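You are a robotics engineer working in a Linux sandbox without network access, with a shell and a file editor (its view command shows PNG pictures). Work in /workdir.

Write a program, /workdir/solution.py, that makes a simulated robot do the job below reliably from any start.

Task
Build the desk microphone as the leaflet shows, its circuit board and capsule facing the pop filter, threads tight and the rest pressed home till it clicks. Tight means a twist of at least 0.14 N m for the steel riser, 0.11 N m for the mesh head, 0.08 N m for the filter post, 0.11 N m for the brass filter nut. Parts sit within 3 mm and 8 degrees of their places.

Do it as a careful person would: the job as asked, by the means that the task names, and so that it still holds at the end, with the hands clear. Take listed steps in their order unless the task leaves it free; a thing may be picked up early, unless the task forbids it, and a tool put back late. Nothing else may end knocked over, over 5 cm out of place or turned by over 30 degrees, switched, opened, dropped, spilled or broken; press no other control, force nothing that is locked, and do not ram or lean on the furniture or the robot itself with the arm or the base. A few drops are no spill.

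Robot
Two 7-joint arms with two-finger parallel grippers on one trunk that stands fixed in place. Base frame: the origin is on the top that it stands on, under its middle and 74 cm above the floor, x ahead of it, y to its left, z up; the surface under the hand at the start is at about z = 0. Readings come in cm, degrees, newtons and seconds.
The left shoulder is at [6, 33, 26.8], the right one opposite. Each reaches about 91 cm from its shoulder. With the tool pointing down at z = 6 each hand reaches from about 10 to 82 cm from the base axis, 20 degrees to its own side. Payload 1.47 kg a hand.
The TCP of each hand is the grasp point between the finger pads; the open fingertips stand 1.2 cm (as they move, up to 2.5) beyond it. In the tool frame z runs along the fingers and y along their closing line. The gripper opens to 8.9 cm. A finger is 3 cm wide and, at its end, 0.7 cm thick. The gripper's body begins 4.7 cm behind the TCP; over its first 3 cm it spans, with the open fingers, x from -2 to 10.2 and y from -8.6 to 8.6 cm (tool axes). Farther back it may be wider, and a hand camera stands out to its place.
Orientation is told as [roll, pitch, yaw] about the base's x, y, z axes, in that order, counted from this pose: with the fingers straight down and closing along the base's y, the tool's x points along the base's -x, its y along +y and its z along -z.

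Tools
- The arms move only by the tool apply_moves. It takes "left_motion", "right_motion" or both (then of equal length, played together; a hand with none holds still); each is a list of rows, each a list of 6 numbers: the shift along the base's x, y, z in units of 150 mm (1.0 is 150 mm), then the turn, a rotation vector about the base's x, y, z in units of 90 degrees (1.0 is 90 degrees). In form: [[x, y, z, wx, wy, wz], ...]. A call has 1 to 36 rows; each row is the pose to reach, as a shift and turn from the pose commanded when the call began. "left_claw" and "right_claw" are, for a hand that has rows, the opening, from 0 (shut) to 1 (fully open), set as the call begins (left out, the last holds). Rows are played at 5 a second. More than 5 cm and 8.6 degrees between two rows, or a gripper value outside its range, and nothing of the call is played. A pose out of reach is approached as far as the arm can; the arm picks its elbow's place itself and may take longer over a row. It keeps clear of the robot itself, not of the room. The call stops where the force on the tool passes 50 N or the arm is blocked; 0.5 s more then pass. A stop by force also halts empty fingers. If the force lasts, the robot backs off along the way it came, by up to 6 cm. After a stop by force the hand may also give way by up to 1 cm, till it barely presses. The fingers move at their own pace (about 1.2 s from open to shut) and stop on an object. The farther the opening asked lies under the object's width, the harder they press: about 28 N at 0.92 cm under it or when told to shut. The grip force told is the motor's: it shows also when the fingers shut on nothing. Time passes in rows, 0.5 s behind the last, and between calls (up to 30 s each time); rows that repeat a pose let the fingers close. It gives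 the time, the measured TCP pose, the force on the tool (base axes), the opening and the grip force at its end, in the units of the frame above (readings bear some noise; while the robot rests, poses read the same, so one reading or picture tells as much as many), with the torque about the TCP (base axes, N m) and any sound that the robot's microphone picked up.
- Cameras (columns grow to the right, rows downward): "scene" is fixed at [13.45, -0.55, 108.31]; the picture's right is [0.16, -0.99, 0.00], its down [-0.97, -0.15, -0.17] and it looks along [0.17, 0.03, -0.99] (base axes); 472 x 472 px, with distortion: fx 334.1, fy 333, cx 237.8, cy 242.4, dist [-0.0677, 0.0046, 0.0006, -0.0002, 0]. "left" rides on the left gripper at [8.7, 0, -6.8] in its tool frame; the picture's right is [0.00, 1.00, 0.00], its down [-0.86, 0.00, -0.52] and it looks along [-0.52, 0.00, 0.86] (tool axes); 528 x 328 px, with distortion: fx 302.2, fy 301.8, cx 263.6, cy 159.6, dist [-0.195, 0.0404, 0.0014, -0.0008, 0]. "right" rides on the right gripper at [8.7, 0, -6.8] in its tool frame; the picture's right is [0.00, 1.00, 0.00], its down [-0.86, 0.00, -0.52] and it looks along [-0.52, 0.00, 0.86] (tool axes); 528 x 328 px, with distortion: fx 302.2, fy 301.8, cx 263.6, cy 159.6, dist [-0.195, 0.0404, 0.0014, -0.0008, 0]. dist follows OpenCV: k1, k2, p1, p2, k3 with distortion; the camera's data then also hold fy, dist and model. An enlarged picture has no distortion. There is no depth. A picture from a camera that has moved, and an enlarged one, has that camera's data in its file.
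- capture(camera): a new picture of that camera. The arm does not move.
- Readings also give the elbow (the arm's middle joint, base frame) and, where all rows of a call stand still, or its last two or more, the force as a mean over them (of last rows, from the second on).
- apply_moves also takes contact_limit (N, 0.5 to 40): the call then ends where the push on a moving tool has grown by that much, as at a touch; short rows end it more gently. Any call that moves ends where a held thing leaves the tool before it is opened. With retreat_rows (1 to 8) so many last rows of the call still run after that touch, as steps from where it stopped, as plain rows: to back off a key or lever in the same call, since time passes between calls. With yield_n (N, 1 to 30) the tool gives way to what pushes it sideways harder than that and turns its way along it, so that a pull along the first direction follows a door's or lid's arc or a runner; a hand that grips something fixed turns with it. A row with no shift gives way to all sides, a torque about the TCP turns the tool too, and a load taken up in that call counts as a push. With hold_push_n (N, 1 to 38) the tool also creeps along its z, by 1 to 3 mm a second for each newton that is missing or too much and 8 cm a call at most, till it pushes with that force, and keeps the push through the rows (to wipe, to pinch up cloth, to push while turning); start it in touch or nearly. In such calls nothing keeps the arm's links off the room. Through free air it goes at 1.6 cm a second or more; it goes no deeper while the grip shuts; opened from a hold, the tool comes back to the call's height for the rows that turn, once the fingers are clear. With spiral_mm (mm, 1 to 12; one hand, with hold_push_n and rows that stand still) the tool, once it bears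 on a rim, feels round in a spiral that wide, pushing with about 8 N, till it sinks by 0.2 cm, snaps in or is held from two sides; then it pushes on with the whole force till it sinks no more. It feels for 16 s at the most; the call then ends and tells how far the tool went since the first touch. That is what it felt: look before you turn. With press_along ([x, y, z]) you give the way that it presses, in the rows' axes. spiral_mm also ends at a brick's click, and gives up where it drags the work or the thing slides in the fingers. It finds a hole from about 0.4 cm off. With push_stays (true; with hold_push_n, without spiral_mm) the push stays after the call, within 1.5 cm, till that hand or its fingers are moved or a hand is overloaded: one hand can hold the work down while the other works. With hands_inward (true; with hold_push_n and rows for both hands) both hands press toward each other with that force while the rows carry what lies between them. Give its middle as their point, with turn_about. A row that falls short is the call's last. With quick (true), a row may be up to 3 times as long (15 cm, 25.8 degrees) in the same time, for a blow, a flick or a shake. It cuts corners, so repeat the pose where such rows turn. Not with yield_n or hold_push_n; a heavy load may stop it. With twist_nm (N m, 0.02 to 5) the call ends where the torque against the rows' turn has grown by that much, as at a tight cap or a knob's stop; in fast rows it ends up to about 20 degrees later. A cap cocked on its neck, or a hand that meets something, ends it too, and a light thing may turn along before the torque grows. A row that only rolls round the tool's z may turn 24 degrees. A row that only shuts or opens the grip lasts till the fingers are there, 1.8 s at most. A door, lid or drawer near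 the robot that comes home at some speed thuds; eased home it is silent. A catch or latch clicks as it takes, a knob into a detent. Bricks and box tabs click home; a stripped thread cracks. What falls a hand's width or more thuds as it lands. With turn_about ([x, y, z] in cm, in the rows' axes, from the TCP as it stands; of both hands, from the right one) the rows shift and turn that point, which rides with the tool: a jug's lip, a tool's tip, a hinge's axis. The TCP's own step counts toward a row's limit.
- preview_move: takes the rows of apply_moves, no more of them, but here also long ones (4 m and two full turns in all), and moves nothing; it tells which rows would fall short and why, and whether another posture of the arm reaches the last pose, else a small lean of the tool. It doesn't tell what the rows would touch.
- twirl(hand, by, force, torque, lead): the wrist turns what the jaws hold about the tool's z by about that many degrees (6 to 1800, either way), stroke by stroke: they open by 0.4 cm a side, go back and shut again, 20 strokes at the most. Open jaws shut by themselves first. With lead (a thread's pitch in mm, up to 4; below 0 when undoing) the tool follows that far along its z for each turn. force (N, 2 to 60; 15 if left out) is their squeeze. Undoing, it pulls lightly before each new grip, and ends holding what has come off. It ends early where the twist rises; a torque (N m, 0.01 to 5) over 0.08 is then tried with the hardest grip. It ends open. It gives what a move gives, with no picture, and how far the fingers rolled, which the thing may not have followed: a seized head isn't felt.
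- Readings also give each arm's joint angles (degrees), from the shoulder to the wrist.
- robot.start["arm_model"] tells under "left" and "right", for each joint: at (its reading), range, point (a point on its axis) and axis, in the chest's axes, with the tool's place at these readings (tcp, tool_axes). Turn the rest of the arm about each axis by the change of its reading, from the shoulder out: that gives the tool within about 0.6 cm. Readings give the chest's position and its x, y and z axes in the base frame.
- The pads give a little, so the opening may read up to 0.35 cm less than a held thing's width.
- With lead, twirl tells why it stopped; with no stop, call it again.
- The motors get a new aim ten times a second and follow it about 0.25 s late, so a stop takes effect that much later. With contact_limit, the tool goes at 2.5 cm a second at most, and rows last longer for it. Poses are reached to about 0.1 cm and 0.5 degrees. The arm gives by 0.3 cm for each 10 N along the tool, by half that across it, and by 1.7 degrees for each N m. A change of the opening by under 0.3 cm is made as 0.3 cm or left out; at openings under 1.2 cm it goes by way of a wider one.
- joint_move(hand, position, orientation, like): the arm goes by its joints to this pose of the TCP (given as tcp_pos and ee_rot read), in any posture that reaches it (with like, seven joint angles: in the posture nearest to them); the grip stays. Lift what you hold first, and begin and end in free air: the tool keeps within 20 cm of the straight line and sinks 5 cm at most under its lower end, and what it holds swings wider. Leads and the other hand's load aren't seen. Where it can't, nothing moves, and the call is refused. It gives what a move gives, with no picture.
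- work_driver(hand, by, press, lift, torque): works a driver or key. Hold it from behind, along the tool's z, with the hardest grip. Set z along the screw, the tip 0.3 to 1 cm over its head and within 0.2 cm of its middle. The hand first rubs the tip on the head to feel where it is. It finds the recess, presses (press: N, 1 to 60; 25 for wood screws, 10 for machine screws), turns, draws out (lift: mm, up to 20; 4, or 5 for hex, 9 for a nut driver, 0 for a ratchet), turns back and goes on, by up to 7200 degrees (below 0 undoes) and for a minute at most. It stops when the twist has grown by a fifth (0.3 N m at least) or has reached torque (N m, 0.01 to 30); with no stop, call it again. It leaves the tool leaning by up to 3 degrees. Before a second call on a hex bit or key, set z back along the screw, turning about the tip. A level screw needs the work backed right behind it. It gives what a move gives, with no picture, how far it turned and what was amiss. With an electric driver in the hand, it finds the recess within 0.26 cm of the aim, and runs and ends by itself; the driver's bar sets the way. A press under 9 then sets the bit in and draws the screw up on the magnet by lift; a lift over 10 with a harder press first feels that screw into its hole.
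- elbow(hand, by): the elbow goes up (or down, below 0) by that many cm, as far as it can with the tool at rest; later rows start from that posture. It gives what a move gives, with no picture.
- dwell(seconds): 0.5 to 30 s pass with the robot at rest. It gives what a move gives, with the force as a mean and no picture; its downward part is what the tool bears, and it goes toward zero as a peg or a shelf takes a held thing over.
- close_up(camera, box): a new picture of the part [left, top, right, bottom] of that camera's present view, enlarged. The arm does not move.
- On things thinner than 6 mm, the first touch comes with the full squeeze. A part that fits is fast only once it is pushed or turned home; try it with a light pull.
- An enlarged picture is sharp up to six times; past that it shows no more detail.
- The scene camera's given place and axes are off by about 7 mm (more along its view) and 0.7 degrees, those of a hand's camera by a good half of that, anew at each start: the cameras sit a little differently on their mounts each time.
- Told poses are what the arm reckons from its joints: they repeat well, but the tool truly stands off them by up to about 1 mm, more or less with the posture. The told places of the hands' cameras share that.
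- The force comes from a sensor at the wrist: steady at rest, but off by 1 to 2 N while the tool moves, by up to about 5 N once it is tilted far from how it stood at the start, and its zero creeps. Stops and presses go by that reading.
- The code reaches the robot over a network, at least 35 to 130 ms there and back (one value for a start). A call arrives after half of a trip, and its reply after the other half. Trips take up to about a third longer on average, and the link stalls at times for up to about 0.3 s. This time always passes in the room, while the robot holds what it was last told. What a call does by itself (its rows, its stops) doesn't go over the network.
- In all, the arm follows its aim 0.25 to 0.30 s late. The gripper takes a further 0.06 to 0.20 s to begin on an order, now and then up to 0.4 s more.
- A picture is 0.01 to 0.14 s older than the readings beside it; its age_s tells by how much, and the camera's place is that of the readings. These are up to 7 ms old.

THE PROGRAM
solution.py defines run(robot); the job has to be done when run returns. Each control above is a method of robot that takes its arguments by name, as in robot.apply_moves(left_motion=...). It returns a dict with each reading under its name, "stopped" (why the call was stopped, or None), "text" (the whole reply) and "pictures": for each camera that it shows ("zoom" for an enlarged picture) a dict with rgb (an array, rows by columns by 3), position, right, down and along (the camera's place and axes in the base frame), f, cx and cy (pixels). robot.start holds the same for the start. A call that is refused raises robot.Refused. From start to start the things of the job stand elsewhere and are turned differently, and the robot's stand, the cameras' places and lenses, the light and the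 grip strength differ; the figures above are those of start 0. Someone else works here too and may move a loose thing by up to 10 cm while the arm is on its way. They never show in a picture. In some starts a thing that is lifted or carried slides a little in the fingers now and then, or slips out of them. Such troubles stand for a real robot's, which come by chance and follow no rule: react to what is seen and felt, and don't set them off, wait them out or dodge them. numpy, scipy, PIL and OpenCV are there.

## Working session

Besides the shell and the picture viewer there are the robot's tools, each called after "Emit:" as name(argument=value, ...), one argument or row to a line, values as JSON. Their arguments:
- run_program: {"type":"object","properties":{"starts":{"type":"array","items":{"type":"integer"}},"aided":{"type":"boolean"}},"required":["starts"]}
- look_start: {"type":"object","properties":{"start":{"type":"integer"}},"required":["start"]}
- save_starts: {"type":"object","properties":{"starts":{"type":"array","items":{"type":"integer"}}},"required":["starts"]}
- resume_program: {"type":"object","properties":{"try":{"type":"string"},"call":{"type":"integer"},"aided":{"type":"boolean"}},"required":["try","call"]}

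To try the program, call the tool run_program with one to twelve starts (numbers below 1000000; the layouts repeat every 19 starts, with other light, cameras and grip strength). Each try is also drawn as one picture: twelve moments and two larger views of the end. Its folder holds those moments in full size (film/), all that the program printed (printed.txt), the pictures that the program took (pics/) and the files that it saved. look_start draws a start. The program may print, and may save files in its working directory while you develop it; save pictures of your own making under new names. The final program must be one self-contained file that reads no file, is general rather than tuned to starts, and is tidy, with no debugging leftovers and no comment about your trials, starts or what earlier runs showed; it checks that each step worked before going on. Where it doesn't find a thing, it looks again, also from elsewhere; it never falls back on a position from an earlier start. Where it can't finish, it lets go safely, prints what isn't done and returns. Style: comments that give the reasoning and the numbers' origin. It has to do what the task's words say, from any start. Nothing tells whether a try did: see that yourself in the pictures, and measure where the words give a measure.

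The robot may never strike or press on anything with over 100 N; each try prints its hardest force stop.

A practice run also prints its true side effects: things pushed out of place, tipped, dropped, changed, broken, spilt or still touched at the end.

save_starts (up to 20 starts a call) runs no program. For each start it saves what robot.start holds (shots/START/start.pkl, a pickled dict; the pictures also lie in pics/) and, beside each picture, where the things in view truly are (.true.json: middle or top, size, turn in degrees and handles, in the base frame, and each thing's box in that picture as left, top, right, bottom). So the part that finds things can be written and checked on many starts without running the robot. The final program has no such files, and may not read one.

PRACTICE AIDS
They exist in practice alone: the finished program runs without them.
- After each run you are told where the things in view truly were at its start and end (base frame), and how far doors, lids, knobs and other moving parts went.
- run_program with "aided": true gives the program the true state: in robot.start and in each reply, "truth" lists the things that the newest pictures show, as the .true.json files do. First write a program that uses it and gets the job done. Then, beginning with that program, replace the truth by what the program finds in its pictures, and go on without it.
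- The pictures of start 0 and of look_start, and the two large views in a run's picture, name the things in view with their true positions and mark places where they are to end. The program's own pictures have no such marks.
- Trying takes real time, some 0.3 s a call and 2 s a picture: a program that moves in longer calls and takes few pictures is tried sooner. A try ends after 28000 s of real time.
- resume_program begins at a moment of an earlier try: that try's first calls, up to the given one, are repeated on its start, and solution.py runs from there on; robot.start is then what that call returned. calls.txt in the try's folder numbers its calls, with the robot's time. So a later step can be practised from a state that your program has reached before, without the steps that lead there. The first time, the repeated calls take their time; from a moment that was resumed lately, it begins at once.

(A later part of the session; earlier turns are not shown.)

```bash
cd /workdir && ls && wc -l src/*.py lib0.py exp_common*.py meas.py
```

```text
cams0.pkl
dims.pkl
exp_base.py
exp_common.py
exp_common2.py
explore1.py
explore2.py
lastlog.sh
lib0.py
m1.py
m2.py
m3.py
m4.py
m5.py
m6.py
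m7.py
meas.py
mk.sh
mont.py
pics
r.py
runs
shots
solution.py
src
start0
   73 src/a_geom.py
  134 src/b_shapes.py
   41 src/c_parts.py
   54 src/e_arm.py
   76 lib0.py
   56 exp_common.py
   71 exp_common2.py
  106 meas.py
  611 total
```

```bash
cd /workdir && cat src/a_geom.py src/b_shapes.py src/c_parts.py src/e_arm.py
```

```text
import cv2
import numpy as np
from scipy.optimize import linear_sum_assignment
from scipy.spatial.transform import Rotation

# ======================================================================================
# Geometry. Lengths are in cm and angles in degrees; a pose is a 4 x 4 matrix.
# ======================================================================================
X, Y, Z = np.eye(3)
TOOL_DOWN = np.diag([-1.0, 1.0, -1.0])      # the tool's axes at [roll, pitch, yaw] = 0


def unit(v):
    v = np.asarray(v, float)
    return v / (np.linalg.norm(v, axis=-1, keepdims=True) + 1e-12)


def wrap(angle, period=360.0):
    return (angle + period / 2) % period - period / 2


def heading(v):
    return np.degrees(np.arctan2(v[1], v[0]))


def level(angle):
    """The level unit vector with this heading."""
    return np.array([np.cos(np.radians(angle)), np.sin(np.radians(angle)), 0.0])


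def rot(axis, angle=1.0):
    """The turn by angle about a unit axis; or by a rotation vector if angle is left out."""
    return cv2.Rodrigues(np.radians(np.asarray(axis, float) * angle))[0]


def rotvec(R):
    return Rotation.from_matrix(R[:3, :3]).as_rotvec(degrees=True)


def angle_between(a, b):
    return np.degrees(np.arccos(np.clip(unit(a) @ unit(b), -1, 1)))


def pose(p=(0, 0, 0), R=None):
    T = np.eye(4)
    T[:3, 3] = p
    if R is not None:
        T[:3, :3] = R
    return T


def inv(T):
    return pose(-T[:3, :3].T @ T[:3, 3], T[:3, :3].T)


def apply(T, points):
    return np.asarray(points, float) @ T[:3, :3].T + T[:3, 3]


def shifted(T, by):
    return pose(T[:3, 3] + by, T[:3, :3])


def turned(T, R, about):
    """The pose T after the turn R about a point."""
    return pose(about + R @ (T[:3, 3] - about), R @ T[:3, :3])


def align(a, b):
    """The smallest turn that takes direction a to direction b."""
    return rot(unit(np.cross(a, b)), angle_between(a, b))


# ======================================================================================
# Shapes. A part is a list of simple solids; each can tell which edges a camera would
# see on it, and whether a point lies inside it.
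# ======================================================================================
SKIN = 0.025    # a line of sight may graze a solid this deep, so that it doesn't hide its own edges


class Lathe:
    """A solid of revolution about z, given by its outline of (radius, height) corners."""

    def __init__(self, outline, place=None, unseen=()):
        self.outline = np.array(outline, float)
        self.place = pose() if place is None else place
        self.unseen = unseen        # corners that make no clean edge in a picture
        self.low = self.outline[:, 1].min() - 0.1
        cells = np.round((self.outline - [0, self.low]) / SKIN).astype(np.int32)
        cells[cells[:, 0] == 0, 0] = -3
        section = np.zeros(tuple(cells.max(0)[::-1] + 4), np.uint8)
        cv2.fillPoly(section, [cells], 1)
        self.section = cv2.erode(section, np.ones((3, 3), np.uint8)).astype(bool)

    def contains(self, p):
        col = (np.hypot(p[..., 0], p[..., 1]) / SKIN + 0.5).astype(int)
        row = ((p[..., 2] - self.low) / SKIN + 0.5).astype(int)
        return self.section[np.clip(row, 0, len(self.section) - 1),
                            np.minimum(col, self.section.shape[1] - 1)]

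    def distance(self, p):
        side = np.roll(self.outline, -1, 0) - self.outline
        to = np.stack([np.hypot(p[:, 0], p[:, 1]), p[:, 2]], 1)[:, None] - self.outline
        share = np.clip((to * side).sum(2) / (side * side).sum(1), 0, 1)
        return np.linalg.norm(to - share[..., None] * side, axis=2).min(1) * ~self.contains(p)

    def corners(self):
        a = np.linspace(0, 2 * np.pi, 24, endpoint=False)
        return np.vstack([np.c_[r * np.cos(a), r * np.sin(a), 0 * a + z] for r, z in self.outline])

    def edges(self, eye, gap):
        """Points and directions of the rims, and of the flanks' contours as seen from eye."""
        found = []
        for i, (r, z) in enumerate(self.outline):
            if r > 0 and i not in self.unseen:
                a = np.linspace(0, 2 * np.pi, max(20, int(2 * np.pi * r / gap)), endpoint=False)
                found.append((np.c_[r * np.cos(a), r * np.sin(a), 0 * a + z],
                              np.c_[-np.sin(a), np.cos(a), 0 * a]))
            r2, z2 = self.outline[(i + 1) % len(self.outline)]
            if abs(z2 - z) > 0.25 and r > 0 and r2 > 0:
                c = (r + (r2 - r) / (z2 - z) * (eye[2] - z)) / (np.hypot(eye[0], eye[1]) + 1e-9)
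                for side in (-1, 1) if abs(c) < 1 else ():
                    out = level(heading(eye) + side * np.degrees(np.arccos(c)))
                    found.append(line_points(out * r + Z * z, out * r2 + Z * z2, gap))
        return found


class Prism:
    """A convex outline (anticlockwise) drawn out along z from low to high."""

    def __init__(self, outline, low, high, place=None):
        self.outline, self.low, self.high = np.array(outline, float), low, high
        self.place = pose() if place is None else place
        self.along = unit(np.roll(self.outline, -1, 0) - self.outline)
        self.normals = self.along[:, ::-1] * [1, -1]
        self.reach = (self.normals * self.outline).sum(1) - SKIN

    def contains(self, p):
        inside = (p[..., 2] > self.low + SKIN) & (p[..., 2] < self.high - SKIN)
        inside[inside] = (p[inside][:, :2] @ self.normals.T < self.reach).all(1)
        return inside

    def distance(self, p):
        aside = (p[:, :2] @ self.normals.T - self.reach).max(1) - SKIN
        above = np.maximum(self.low - p[:, 2], p[:, 2] - self.high)
        return np.hypot(np.maximum(aside, 0), np.maximum(above, 0))

    def corners(self):
        return np.array([[*c, z] for c in self.outline for z in (self.low, self.high)])

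    def edges(self, eye, gap):
        found = []
        for i, a in enumerate(self.outline):
            b = self.outline[(i + 1) % len(self.outline)]
            found += [line_points([*a, z], [*b, z], gap) for z in (self.low, self.high)]
            if self.along[i] @ self.along[i - 1] < 0.5:
                found.append(line_points([*a, self.low], [*a, self.high], gap))
        return found


def line_points(a, b, gap):
    a, b = np.array(a, float), np.array(b, float)
    n = max(1, int(np.linalg.norm(b - a) / gap))
    return a + np.outer((np.arange(n) + 0.5) / n, b - a), np.tile(unit(b - a), (n, 1))


def box(x, y, z, place=None):
    return Prism([(x[0], y[0]), (x[1], y[0]), (x[1], y[1]), (x[0], y[1])], *z, place)


def rounded(circles):
    """The outline that a band takes round these (x, y, radius) circles."""
    a = np.linspace(0, 2 * np.pi, 48, endpoint=False)
    points = np.vstack([np.c_[x + r * np.cos(a), y + r * np.sin(a)] for x, y, r in circles])
    return cv2.convexHull(points.astype(np.float32))[:, 0].astype(float)


def placed(solids, T):
    """The solids of a part at the pose T, as (solid, pose) pairs."""
    return [(s, T @ s.place) for s in solids]


def hidden(points, eye, bodies, depth=9.0):
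    """Which points have one of the bodies between them and the eye (within depth of them)."""
    steps = np.r_[np.arange(0.07, 1.0, 0.07), np.arange(1.0, depth, 0.15)]
    sight = unit(eye - points)
    out = np.zeros(len(points), bool)
    for solid, T in bodies:
        open_ = np.flatnonzero(~out)
        start, way = apply(inv(T), points[open_]), sight[open_] @ T[:3, :3]
        out[open_] = solid.contains(start[:, None] + way[:, None] * steps[:, None]).any(1)
    return out


def visible_edges(solids, T, eye, gap, others=()):
    """Points and directions of the edges that are seen from eye on a part at the pose T."""
    points, ways = [], []
    bodies = placed(solids, T)
    for solid, S in bodies:
        for p, d in solid.edges(apply(inv(S), eye), gap):
            points.append(apply(S, p))
            ways.append(d @ S[:3, :3].T)
    points, ways = np.vstack(points), np.vstack(ways)
    seen = ~hidden(points, eye, bodies + list(others))
    return points[seen], ways[seen]


# ======================================================================================
# The kit. All sizes were measured in enlarged pictures of the parts. A part's z is its
# axis as built in, and its origin is the middle of its underside.
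# ======================================================================================
POST_XY = (7.8, 5.62)       # the small stud, from the big one, in the foot's axes
FACING_X = rot(Y, 90)       # lays a disc's axis along x

SOLIDS = {
    'foot': [Prism(rounded([(-3.5, -2.8, 2.7), (7.5, -3.0, 2.5), (8.0, 5.5, 2.0), (-3.1, 2.8, 3.1)]),
                   0.35, 1.4),
             Lathe([(0, 1.4), (0.5, 1.5), (0.5, 2.6), (0.4, 2.7), (0, 2.7)], unseen=(1, 2)),
             Lathe([(0, 1.4), (0.3, 1.5), (0.3, 2.32), (0.23, 2.4), (0, 2.4)], pose([*POST_XY, 0]),
                   unseen=(1, 2))],
    'riser': [Lathe([(0.6, 0), (1.1, 0), (1.1, 4), (0.6, 4), (0.6, 4.85), (0.45, 5), (0, 5), (0, 1.3),
                     (0.5, 1.3), (0.5, 0.1)], unseen=(8, 9))],
    'mount': [Lathe([(0, 0), (2.89, 0), (2.89, 1.48), (2.6, 1.48), (2.3, 1.0), (2.3, 2.49), (1.98, 2.49),
                     (1.98, 1.6), (0, 1.6)], unseen=(4,))],
    'frame': [Lathe([(0, 0), (1.8, 0), (1.95, 0.15), (1.95, 2), (1.7, 2), (1.7, 2.35), (1.57, 2.5), (0, 2.5)]),
              box((-0.4, 0.4), (1.1, 1.58), (2.5, 6.6)), box((-0.4, 0.4), (-1.58, -1.1), (2.5, 6.6))],
    'board': [box((-0.08, 0.08), (-1.3, 1.3), (0, 4)), box((-0.79, 0.79), (-0.79, 0.79), (0, 0.7)),
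              box((-0.34, 0.34), (-0.59, 0.59), (2.35, 3.7))],
    'sleeve': [Lathe([(1.73, 0), (2.04, 0), (2.04, 5), (1.73, 5)])],
    'deck': [Lathe([(0, 0), (1.7, 0), (1.7, 0.4), (2, 0.4), (2, 0.7), (1.65, 0.7), (1.65, 1.83), (1.5, 2),
                    (0.3, 2), (0.3, 2.7), (0.22, 2.8), (0, 2.8)], unseen=(2, 8, 9))],
    'capsule': [Lathe([(0.39, 0), (0.9, 0), (0.9, 0.91), (0, 0.91), (0, 0.8), (0.31, 0.8), (0.31, 0.1)],
                      unseen=(5, 6)),
                Lathe([(0, -0.46), (1.28, -0.46), (1.37, -0.37), (1.37, 0.37), (1.28, 0.46), (0, 0.46)],
                      pose([0, 0, 2.45], FACING_X))],
    'ring': [Lathe([(1.69, 0), (2.1, 0), (2.1, 0.6), (1.69, 0.6)])],
    'head': [Lathe([(1.72, 0), (2.03, 0), (2.03, 0.91), (2.03, 4.79), (1.93, 5.19), (1.34, 5.5), (0, 5.5),
                    (0, 5.1), (1.72, 4.9)], unseen=(8,))],
    'post': [Lathe([(0, 0), (1.38, 0), (1.38, 1.05), (0.65, 1.05), (0.65, 12.15), (0.25, 12.15), (0.25, 14.33),
                    (0.18, 14.4), (0, 14.4)], unseen=(6,))],
    'filter': [box((-1.09, 1.09), (-7.8, 1.1), (0, 1)),
               Lathe([(0, -0.05), (2.8, -0.05), (2.8, -0.3), (3.33, -0.3), (3.33, 0.3), (2.8, 0.3), (2.8, 0.05),
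                      (0, 0.05)], pose([0, -5.62, 4.38], FACING_X)),
               Lathe([(0.3, 0.9), (0.31, 0.9), (0.31, 1)], unseen=(0, 1))],
    'nut': [Lathe([(0.27, 0), (0.8, 0), (0.8, 0.37), (1.04, 0.37), (1.04, 1.4), (0.27, 1.4)], unseen=(2,))],
}


# ======================================================================================
# The arms: kinematics from the robot's own model, and the hand's outline as spheres.
# ======================================================================================
FULL_OPENING = 8.9


def tip_reach(opening):
    """How far the fingertips stand beyond the TCP (found by touching the bench with them)."""
    return float(np.interp(opening, [0, 1, 2, 3, 4, 5, 7, 8.9], [2.42, 2.46, 2.49, 2.47, 2.38, 2.26, 1.82, 1.17]))


class Chain:
    """One arm's kinematics."""

    def __init__(self, model, chest):
        self.at = np.array(model['at'], float)
        self.limits = np.array(model['range'], float)
        self.points = apply(chest, model['point'])
        self.axes = unit(np.array(model['axis']) @ chest[:3, :3].T)
        self.tool = chest @ pose(model['tcp'], Rotation.from_matrix(np.array(model['tool_axes']).T).as_matrix())
        self.shoulder = self.points[1]

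    def forward(self, q):
        """The joints' points and axes, and the tool's pose, at the joint angles q."""
        R, t = np.eye(3), np.zeros(3)
        points, axes = np.empty((7, 3)), np.empty((7, 3))
        for i in range(7):
            points[i], axes[i] = R @ self.points[i] + t, R @ self.axes[i]
            R = R @ rot(self.axes[i], q[i] - self.at[i])
            t = points[i] - R @ self.points[i]
        return points, axes, pose(t, R) @ self.tool

    def solve(self, goal, q, upright=0.0, steps=30):
        """Joint angles near q that reach the goal, or None. upright pulls the elbow upward."""
        q = np.array(q, float)
        lever = 20.0    # cm: weighs a turn against a shift
        for _ in range(steps):
            points, axes, T = self.forward(q)
            turn = np.radians(rotvec(goal[:3, :3] @ T[:3, :3].T))
            miss = np.r_[goal[:3, 3] - T[:3, 3], lever * turn]
            J = np.vstack([np.cross(axes, T[:3, 3] - points).T, lever * axes.T])
            solver = J.T @ np.linalg.inv(J @ J.T + np.eye(6))
            wish = np.zeros(7)
            wish[2] = -np.radians(q[2]) * upright
            step = np.degrees(solver @ miss + wish - solver @ (J @ wish))
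            if np.linalg.norm(miss) < 0.05 and np.abs(step).max() < 1:
                return q
            q = q + step * min(1.0, 25 / np.abs(step).max())
        return q if np.linalg.norm(miss) < 0.3 else None

    def margin(self, q):
        return min((q - self.limits[:, 0]).min(), (self.limits[:, 1] - q).min())
```

```bash
cd /workdir && cat lib0.py exp_common.py exp_common2.py mk.sh lastlog.sh r.py
```

```text
import numpy as np, json, pickle
from scipy.spatial.transform import Rotation as Rot
from PIL import Image
R0=np.diag([-1.,1,-1])
def rpy2R(r): return Rot.from_euler('xyz',r,degrees=True).as_matrix()@R0
def R2rpy(R): return Rot.from_matrix(R@R0).as_euler('xyz',degrees=True)
def Rz(a): return Rot.from_euler('z',a,degrees=True).as_matrix()
def Ry(a): return Rot.from_euler('y',a,degrees=True).as_matrix()
def Rx(a): return Rot.from_euler('x',a,degrees=True).as_matrix()
def project(p,P):
    d=np.asarray(P,float)-p['position']
    x,y,z=d@p['right'],d@p['down'],d@p['along']
    x=x/z;y=y/z
    if 'dist' in p:
        k1,k2,p1,p2,_=p['dist']; r2=x*x+y*y; s=1+k1*r2+k2*r2*r2
        x,y=x*s+2*p1*x*y+p2*(r2+2*x*x),y*s+p1*(r2+2*y*y)+2*p2*x*y
    return np.stack([p['f']*x+p['cx'],p.get('fy',p['f'])*y+p['cy']],-1)
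CAMP=np.array([8.7,0,-6.8]); CAMA=np.array([-0.518,0,0.855])
def look_pose(target,dist,yaw,pitch):
    R=Rz(yaw)@Ry(pitch)@R0
    cam=np.asarray(target,float)-R@CAMA*dist
    return cam-R@CAMP,R
class Arm:
    def __init__(s,robot,hand): s.robot=robot; s.hand=hand; s.r=robot.start
    def upd(s,r): s.r=r; return r
    @property
    def p(s): return np.array(s.r[s.hand+'_tcp_pos'])
    @property
    def R(s): return rpy2R(s.r[s.hand+'_ee_rot'])
    def show(s,tag=''):
        r=s.r;h=s.hand
        extra={k:v for k,v in r.items() if not(k.startswith(('left','right','chest')) or k in('text','truth','pictures','time_s','stopped','arm_model'))}
        log(f"{tag} t={r['time_s']} p={r[h+'_tcp_pos']} r={r[h+'_ee_rot']} F={r[h+'_contact_force']} T={r[h+'_torque']} w={r[h+'_width']} g={r[h+'_gripper_force']}",(r['stopped'] or '')[:150],{k:v for k,v in extra.items() if not k.startswith('stopped in')} or '')
    def rows(s,p,R,step=4.0,ang=7.5):
        d=np.asarray(p,float)-s.p; w=Rot.from_matrix(R@s.R.T).as_rotvec(degrees=True)
        n=int(max(1,np.ceil(np.linalg.norm(d)/step),np.ceil(np.linalg.norm(w)/ang)))
        return [list(np.r_[d*k/n/15,w*k/n/90]) for k in range(1,n+1)]
    def call(s,rows,claw=None,**kw):
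        a={s.hand+'_motion':[[float(x) for x in r] for r in rows]}
        if claw is not None: a[s.hand+'_claw']=float(claw)
        return s.upd(s.robot.apply_moves(**a,**kw))
    def go(s,p,R=None,claw=None,step=4.0,**kw):
        if R is None: R=s.R
        rows=s.rows(p,R,step)
        return s.call(rows[:36],claw,**kw)
    def by(s,d,step=4.0,claw=None,**kw):
        d=np.asarray(d,float); n=int(max(1,np.ceil(np.linalg.norm(d)/step)))
        return s.call([list(np.r_[d*k/n/15,0,0,0]) for k in range(1,n+1)],claw,**kw)
    def grip(s,w,n=1): return s.call([[0]*6]*n,claw=w/8.9)
    def jm(s,p,R,**kw): return s.upd(s.robot.joint_move(hand=s.hand,position=[float(x) for x in p],orientation=[float(x) for x in R2rpy(R)],**kw))
    def pic(s): 
        r=s.robot.capture(camera=s.hand)
        if 'truth' in r: s.r=dict(s.r,truth=r['truth'])
        return r['pictures'][s.hand]
def save(z,nm,extra=None):
    Image.fromarray(z['rgb']).save(nm+'.png'); pickle.dump((z,extra),open(nm+'.pkl','wb'))

def log(*a):
    with open('log.txt','a') as f: print(*a,file=f)
def truth(r):
    return {t['name'].split()[-1]:t for t in r['truth']}
def zoom(robot,hand,pic,c,s):
    u,v=project(pic,c); d=np.linalg.norm(c-pic['position'])
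    h=max(s*0.62*pic['f']/d,27); w=h*528/328
    u=np.clip(u,w,528-w); v=np.clip(v,h,328-h)
    box=[max(0,u-w),max(0,v-h),min(528,u+w),min(328,v+h)]
    return robot.close_up(camera=hand,box=[int(b) for b in box])['pictures']['zoom']
def tr(H,n):
    t=truth(H.r).get(n)
    return None if t is None else (t['centre'],t['yaw'],t['tilt'],t['foot_top_z'])
def extra(H):
    base=('time_s','left_','right_','chest','left joints','right joints','stops so far')
    return [l[:70] for l in H.r['text'].split('\n') if not l.startswith(base)]
def rec(H,tag,*names):
    r=H.r;h=H.hand
    log(f"{tag} t={r['time_s']} p={r[h+'_tcp_pos']} r={r[h+'_ee_rot']} F={r[h+'_contact_force']} T={r[h+'_torque']} w={r[h+'_width']} g={r[h+'_gripper_force']}",*extra(H),*[tr(H,n) for n in names])
CH={}
def chains(robot):
    d=pickle.load(open('/workdir/shots/0/start.pkl','rb')) if 0 else None
    for h in ('left','right'): CH[h]=Chain(MODEL[h],pose([0,0,26.81]))
def canon(h,p,R,q7=None):
    ch=CH[h]; sg=-1 if h=='left' else 1; best=None
    for s in ((q7,) if q7 is not None else (-120,0,120)):
        q=ch.solve(pose(p,R),[sg*heading(np.array(p)-ch.shoulder),-20,0,130,0,80,s],0.5,60)
        if q is not None and (best is None or ch.margin(q)>ch.margin(best)): best=q
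    return [float(x) for x in best]
def jm(H,p,R): H.jm(p,R,like=canon(H.hand,p,R))
def park(H):
    H.go([*H.p[:2],max(33,H.p[2])]); s=1 if H.hand=='left' else -1
    jm(H,[16,s*58,35],Rz(s*120)@R0)
def TIP(w): return tip_reach(w)
def turn_to(H,p,yaw,step=3):
    # upright tool, choosing the way round that joint 7 allows
    y0=R2rpy(H.R)[2]; d=wrap(yaw-y0); q7=H.r[H.hand+'_joint angles'][6]; sg=1 if H.hand=='left' else -1
    sh=CH[H.hand].shoulder; dh=wrap(heading(np.array(p)-sh)-heading(H.p-sh))
    if abs(q7+sg*(d-dh))>172: d-=360*np.sign(d)
    n=int(np.ceil(abs(d)/150)) or 1; p0=H.p
    for k in range(1,n+1): H.go(p0+(np.array(p)-p0)*k/n,Rz(y0+d*k/n)@R0,step=step)
def pick(H,n,yaw,tipz,w,off=(0,0,0),opening=1.6):
    t=truth(H.r)[n]; c=np.array(t['centre'])+rot(Z,t['yaw'])@off
    H.go([*H.p[:2],max(33,H.p[2])]); R=Rz(yaw)@R0
    jm(H,[*c[:2],33],R); H.go([*c[:2],t['foot_top_z'][1]+5],R,claw=min(1,(w+opening)/8.9))
    H.go([*c[:2],tipz+TIP(w)],R,contact_limit=5); H.grip(0); rec(H,'grip',n)
def carry(H,n,xy,bottom,yaw,via,off=(0,0,0)):
    H.go([*H.p[:2],via]); turn_to(H,[*xy,via],yaw)
    t=truth(H.r)[n]; H.go([*xy,H.p[2]+bottom-t['foot_top_z'][0]],Rz(yaw)@R0)
    t=truth(H.r)[n]; c=np.array(t['centre'])+rot(Z,t['yaw'])@off
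    H.go(H.p+[xy[0]-c[0],xy[1]-c[1],0],Rz(yaw)@R0); rec(H,'hover',n)
    save(H.pic(),'h_'+n,dict(hand=H.hand,p=H.p,R=H.R,t=truth(H.r)))
def press(H,n,forces=(4,10,16,22,28)):
    H.by([0,0,-3],step=.15,contact_limit=3); rec(H,'touch',n)
    for f in forces:
        H.call([[0]*6]*8,hold_push_n=f); rec(H,f'push{f}',n)
        if 'click' in H.r['text']: break
def release(H,n,w):
    H.grip(w+1.5); H.by([0,0,6]); rec(H,'released',n,'foot')
def standup(H,n,al,along,w,spot,d=0.9,xc=0.6,length=None,tilt=90,axis_z=None):
    t=truth(H.r)[n]; a=level(t['yaw']); Rp=rot(Z,t['yaw'])@rot(Y,tilt)
    o=np.array(t['centre'])-Rp[:,2]*t['size'][2]/2
    if axis_z: o[2]=axis_z
    c=o+Rp[:,2]*along; R=Rz(t['yaw']+180)@Ry(-al)@R0; p=c-R@[xc,0,TIP(w)-d]
    H.go([*H.p[:2],max(33,H.p[2])]); jm(H,p+[0,0,30],R); H.go(p+[0,0,5],R,claw=(w+1.6)/8.9); H.go(p,R,contact_limit=5); H.grip(0); rec(H,'grip',n)
    G=inv(pose(H.p,H.R))@pose(o,Rp); H.by([0,0,14])
    save(H.pic(),'t_'+n,dict(hand=H.hand,p=H.p,R=H.R,G=G))
    sh=CH[H.hand].shoulder; spot=np.array([*spot,0.])
    Tt=min((pose(spot,rot(Z,h))@inv(G) for h in range(0,360,5)),key=lambda Tt:abs(wrap(heading(-Tt[:3,2])-heading(spot-sh)-(10 if H.hand=='left' else -10))))
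    turn_to(H,[*H.p],R2rpy(H.R)[2]); turn_to(H,[*Tt[:2,3],16],heading(-Tt[:3,2]))
    H.go(Tt[:3,3]+[0,0,10],Tt[:3,:3],step=3); H.go(Tt[:3,3]+[0,0,1],Tt[:3,:3]); H.by([0,0,-1.5],step=.1,contact_limit=2); rec(H,'set',n)
    H.grip(w+1.6); H.by(-H.R[:,2]*5+[0,0,1.5]); H.by([0,0,12]); rec(H,'stood',n)
    H.go(H.p+[0,0,10],Rz(heading(-Tt[:3,2]))@R0)
STUD=np.array([38.33,5.46])
MODEL={'left': {'at': [61.77, -33.08, -25.14, 127.66, -13.31, 83.1, -137.9], 'range': [[-175.0, 175.0], [-116.0, 118.0], [-175.0, 175.0], [-3.0, 181.0], [-175.0, 175.0], [-95.0, 178.0], [-175.0, 175.0]], 'point': [[6.0, 33.0, 0.0], [6.0, 33.0, 0.0], [-1.56, 47.09, 24.56], [2.29, 44.64, 27.15], [29.45, 22.64, 30.49], [29.45, 22.64, 30.49], [35.08, 17.53, 20.78]], 'axis': [[0.0, 0.0, -1.0], [0.8811, 0.4729, 0.0], [0.2581, -0.4809, -0.8379], [0.6293, 0.7418, -0.2319], [-0.738, 0.6638, 0.1209], [0.6684, 0.7438, -0.0035], [0.0028, 0.0021, 1.0]], 'slides': [False, False, False, False, False, False, False], 'tcp': [35.03, 17.5, 5.8], 'tool_axes': [[-1.0, -0.0027, 0.0028], [-0.0027, 1.0, -0.0021], [-0.0028, -0.0021, -1.0]]}, 'right': {'at': [82.66, -23.65, -51.49, 124.88, -19.35, 71.4, -139.95], 'range': [[-175.0, 175.0], [-116.0, 118.0], [-175.0, 175.0], [-3.0, 181.0], [-175.0, 175.0], [-95.0, 178.0], [-175.0, 175.0]], 'point': [[6.0, -33.0, 0.0], [6.0, -33.0, 0.0], [4.5, -44.66, 26.84], [8.96, -42.21, 28.15], [37.25, -21.8, 24.16], [37.25, -21.8, 24.16], [43.07, -16.91, 14.46]], 'axis': [[0.0, 0.0, 1.0], [-0.9918, 0.1278, 0.0], [-0.0513, -0.3979, 0.916], [-0.526, 0.7905, 0.3139], [0.7257, 0.6096, -0.3189], [-0.6432, 0.7657, -0.0002], [0.0001, -0.0001, -1.0]], 'slides': [False, False, False, False, False, False, False], 'tcp': [43.07, -16.92, -0.52], 'tool_axes': [[-1.0, 0.0002, -0.0001], [0.0002, 1.0, -0.0001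], [0.0001, -0.0001, -1.0]]}}
class Stop(Exception): pass
SKIP=False
def need(ok,why):
    if not ok: log('STOP',why); raise Stop(why)
def cen(H,n,off=(0,0,0)):
    t=truth(H.r)[n]; return np.array(t['centre'])+rot(Z,t['yaw'])@off
def see_all(H):
    if 'truth' in H.r and SKIP: return truth(H.r)
    r=H.robot.capture(camera='scene'); H.r=dict(H.r); H.r['truth']=r['truth']; return truth(r)
def pick(H,n,yaw,tipz,w,off=(0,0,0),opening=1.6,hi=33):
    see_all(H)
    for _ in range(3):
        t=truth(H.r)[n]; c=cen(H,n,off); yw=yaw(t['yaw']) if callable(yaw) else yaw
        H.go([*H.p[:2],max(hi,H.p[2])]); R=Rz(yw)@R0
        jm(H,[*c[:2],hi],R); H.go([*c[:2],t['foot_top_z'][1]+6],R,claw=min(1,(w+opening)/8.9)); H.pic()
        if np.linalg.norm(cen(H,n,off)-c)<.3: break
        log('moved',n)
    H.go([*c[:2],tipz+TIP(w)],R,contact_limit=5); H.grip(0); rec(H,'grip',n)
    need(abs(H.r[H.hand+'_width']-w)<.5,'grip '+n)
def standup(H,n,al,along,w,spot,d=0.9,xc=0.6,length=None,tilt=90,axis_z=None,lane=10,dy=0):
    see_all(H)
    for _ in range(3):
        t=dict(truth(H.r)[n]); t["yaw"]+=dy; a=level(t["yaw"]); Rp=rot(Z,t['yaw'])@rot(Y,tilt)
        o=np.array(t['centre'])-Rp[:,2]*t['size'][2]/2
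        if axis_z: o[2]=axis_z
        c=o+Rp[:,2]*along; R=Rz(t['yaw']+180)@Ry(-al)@R0; p=c-R@[xc,0,TIP(w)-d]
        H.go([*H.p[:2],max(33,H.p[2])]); jm(H,p+[0,0,30],R); H.go(p+[0,0,5],R,claw=(w+1.6)/8.9); H.pic()
        if np.linalg.norm(cen(H,n)-t['centre'])<.3: break
        log('moved',n)
    H.go(p,R,contact_limit=5); H.grip(0); rec(H,'grip',n); need(abs(H.r[H.hand+'_width']-w)<.5,'grip '+n)
    G=inv(pose(H.p,H.R))@pose(o,Rp); H.by([0,0,14]); rec(H,'lifted',n)
    save(H.pic(),'t_'+n,dict(hand=H.hand,p=H.p,R=H.R,G=G))
    sh=CH[H.hand].shoulder; spot=np.array([*spot,0.])
    Tt=min((pose(spot,rot(Z,h))@inv(G) for h in range(0,360,5)),key=lambda Tt:abs(wrap(heading(-Tt[:3,2])-heading(spot-sh)-(lane if H.hand=='left' else -lane))))
    turn_to(H,[*Tt[:2,3],26],heading(-Tt[:3,2])) if False else None
    H.go([*H.p[:2],26],Rz(R2rpy(H.R)[2])@R0); turn_to(H,[*Tt[:2,3],26],heading(-Tt[:3,2]))
    H.go(Tt[:3,3]+[0,0,10],Tt[:3,:3],step=3); H.go(Tt[:3,3]+[0,0,1],Tt[:3,:3]); rec(H,'above',n); H.by([0,0,-1.5],step=.1,contact_limit=2); rec(H,'set',n)
    H.grip(w+1.6); H.by(-H.R[:,2]*5+[0,0,1.5]); H.by([0,0,12]); rec(H,'stood',n)
    H.go(H.p+[0,0,10],Rz(heading(-Tt[:3,2]))@R0)
def heard(H): return 'heard' in H.r['text']
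def press(H,n,forces=(4,10,16),down=3):
    H.by([0,0,-down],step=.15,contact_limit=3); rec(H,'touch',n)
    for f in forces:
        H.call([[0]*6]*6,hold_push_n=f); rec(H,f'push{f}',n)
        if heard(H): return True
def tamp(H,n,xy,top,w,yaw,forces=(6,10,14,18,22,26,30,34,38)):
    H.go([*xy,top+TIP(w)+1.0+ (0 if H.p[2]>top+TIP(w)+1 else 0)],Rz(yaw)@R0) 
    return press(H,n,forces,2)
def tamp(H,n,xy,top,w,yaw,forces=(6,10,14,18,22,26,30,34,38)):
    need(np.linalg.norm(cen(H,n)[:2]-xy)<6,'not there '+n)
    H.go([*xy,max(H.p[2],top+TIP(w)+2)],Rz(yaw)@R0,claw=w/8.9); H.grip(w); H.go([*xy,top+TIP(w)+1],Rz(yaw)@R0)
    return press(H,n,forces,2)
def snap(H,n): save(H.pic(),n,dict(hand=H.hand,p=H.p,R=H.R,t=truth(H.r)))
KNOWN={'sleeve':{'centre':[34.0,32.1,2.5],'yaw':-63,'tilt':0,'foot_top_z':[0,5],'size':[4.1,4.1,5]},
'ring':{'centre':[11.4,-12.9,.3],'yaw':95,'tilt':0,'foot_top_z':[0,.6],'size':[4.2,4.2,.6]},
'deck':{'centre':[27.2,-18.5,1.4],'yaw':-92,'tilt':0,'foot_top_z':[0,2.8],'size':[4,4,2.8]},
'filter':{'centre':[39.6,-26,3.9],'yaw':148,'tilt':0,'foot_top_z':[0,7.8],'size':[2.2,10,7.8]},
'capsule':{'centre':[52.7,-20.6,.7],'yaw':-24,'tilt':99,'foot_top_z':[0,1.8],'size':[1.8,2.8,3.8]},
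'head':{'centre':[49.5,-9.1,2.1],'yaw':176,'tilt':90,'foot_top_z':[0,4.1],'size':[4.1,4.1,5.5]},
'post':{'centre':[57.5,-6.2,7.2],'yaw':-81,'tilt':0,'foot_top_z':[0,14.4],'size':[2.8,2.7,14.4]},
'nut':{'centre':[35,-5.5,.7],'yaw':-67,'tilt':0,'foot_top_z':[0,1.4],'size':[2.1,2.1,1.4]}}
def truth(r):
    KNOWN.update({t['name'].split()[-1]:t for t in r['truth']}); return dict(KNOWN)
POST=np.array([45.27,12.11])
def roll(H,by,step=24,**kw):
    n=int(np.ceil(abs(by)/step)); return H.call([[0,0,0,0,0,by*k/n/90] for k in range(1,n+1)],**kw)
def screw(H,n,w,stroke,tw,names,N=10,push=3,step=12):
    for k in range(N):
        y0=R2rpy(H.R)[2]; roll(H,-stroke,step,hold_push_n=push,twist_nm=tw); rec(H,'stroke',n,*names)
        if H.r['stopped']: return True
        H.grip(w+1.0); roll(H,stroke); H.grip(0)
#!/bin/sh
# usage: ./mk.sh runfile  -> experiment solution.py
cat src/a_geom.py src/b_shapes.py src/c_parts.py src/e_arm.py lib0.py exp_common.py exp_common2.py "$1" > solution.py
#!/bin/sh
cd /workdir; d=$(ls -d runs/* | tail -n 1); echo $d; sed 's/stopped in row [0-9]* ([a-z]* hand): the force on the tool changed by as muc*/CONTACT/' $d/log.txt | cut -c1-${1:-300}; tail -n 1 $d/calls.txt; date
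def run(robot):
    chains(robot); L=Arm(robot,'left'); A=Arm(robot,'right')
    try:
        A.by([0,0,2]); A.pic(); rec(A,'now','post'); need(abs(truth(A.r)['post']['centre'][2]-8.8)<.1,'diverged')
        pick(A,'filter',lambda y:y-90,3.9,0.6,off=(0,-0.9,0))
        d=rot(Z,8)@[0,-4.83,0]
        carry(A,'filter',POST+d[:2],16.5,-82,26,off=(0,-0.9,0)); need(A.r['right_width']>.3,'lost')
        ok=press(A,'filter',(),4); need(truth(A.r)['filter']['foot_top_z'][0]<14.2,'missed')
        release(A,'filter',.6); A.by([0,0,4]); snap(A,'h_filter2'); rec(A,'free','filter')
        pick(A,'nut',-30,0.55,2.08); carry(A,'nut',POST,16.5,-82+33,26); need(A.r['right_width']>1,'lost'); press(A,'nut',(3,),2); rec(A,'f','filter')
        screw(A,'nut',1.9,66,0.05,('filter',),N=25)
        for k in range(7):
            roll(A,-4,2,hold_push_n=3); rec(A,'creep','nut','filter','post','foot')
        release(A,'nut',1.5); snap(A,'h_end'); rec(A,'end','filter')
    except Stop: pass
```

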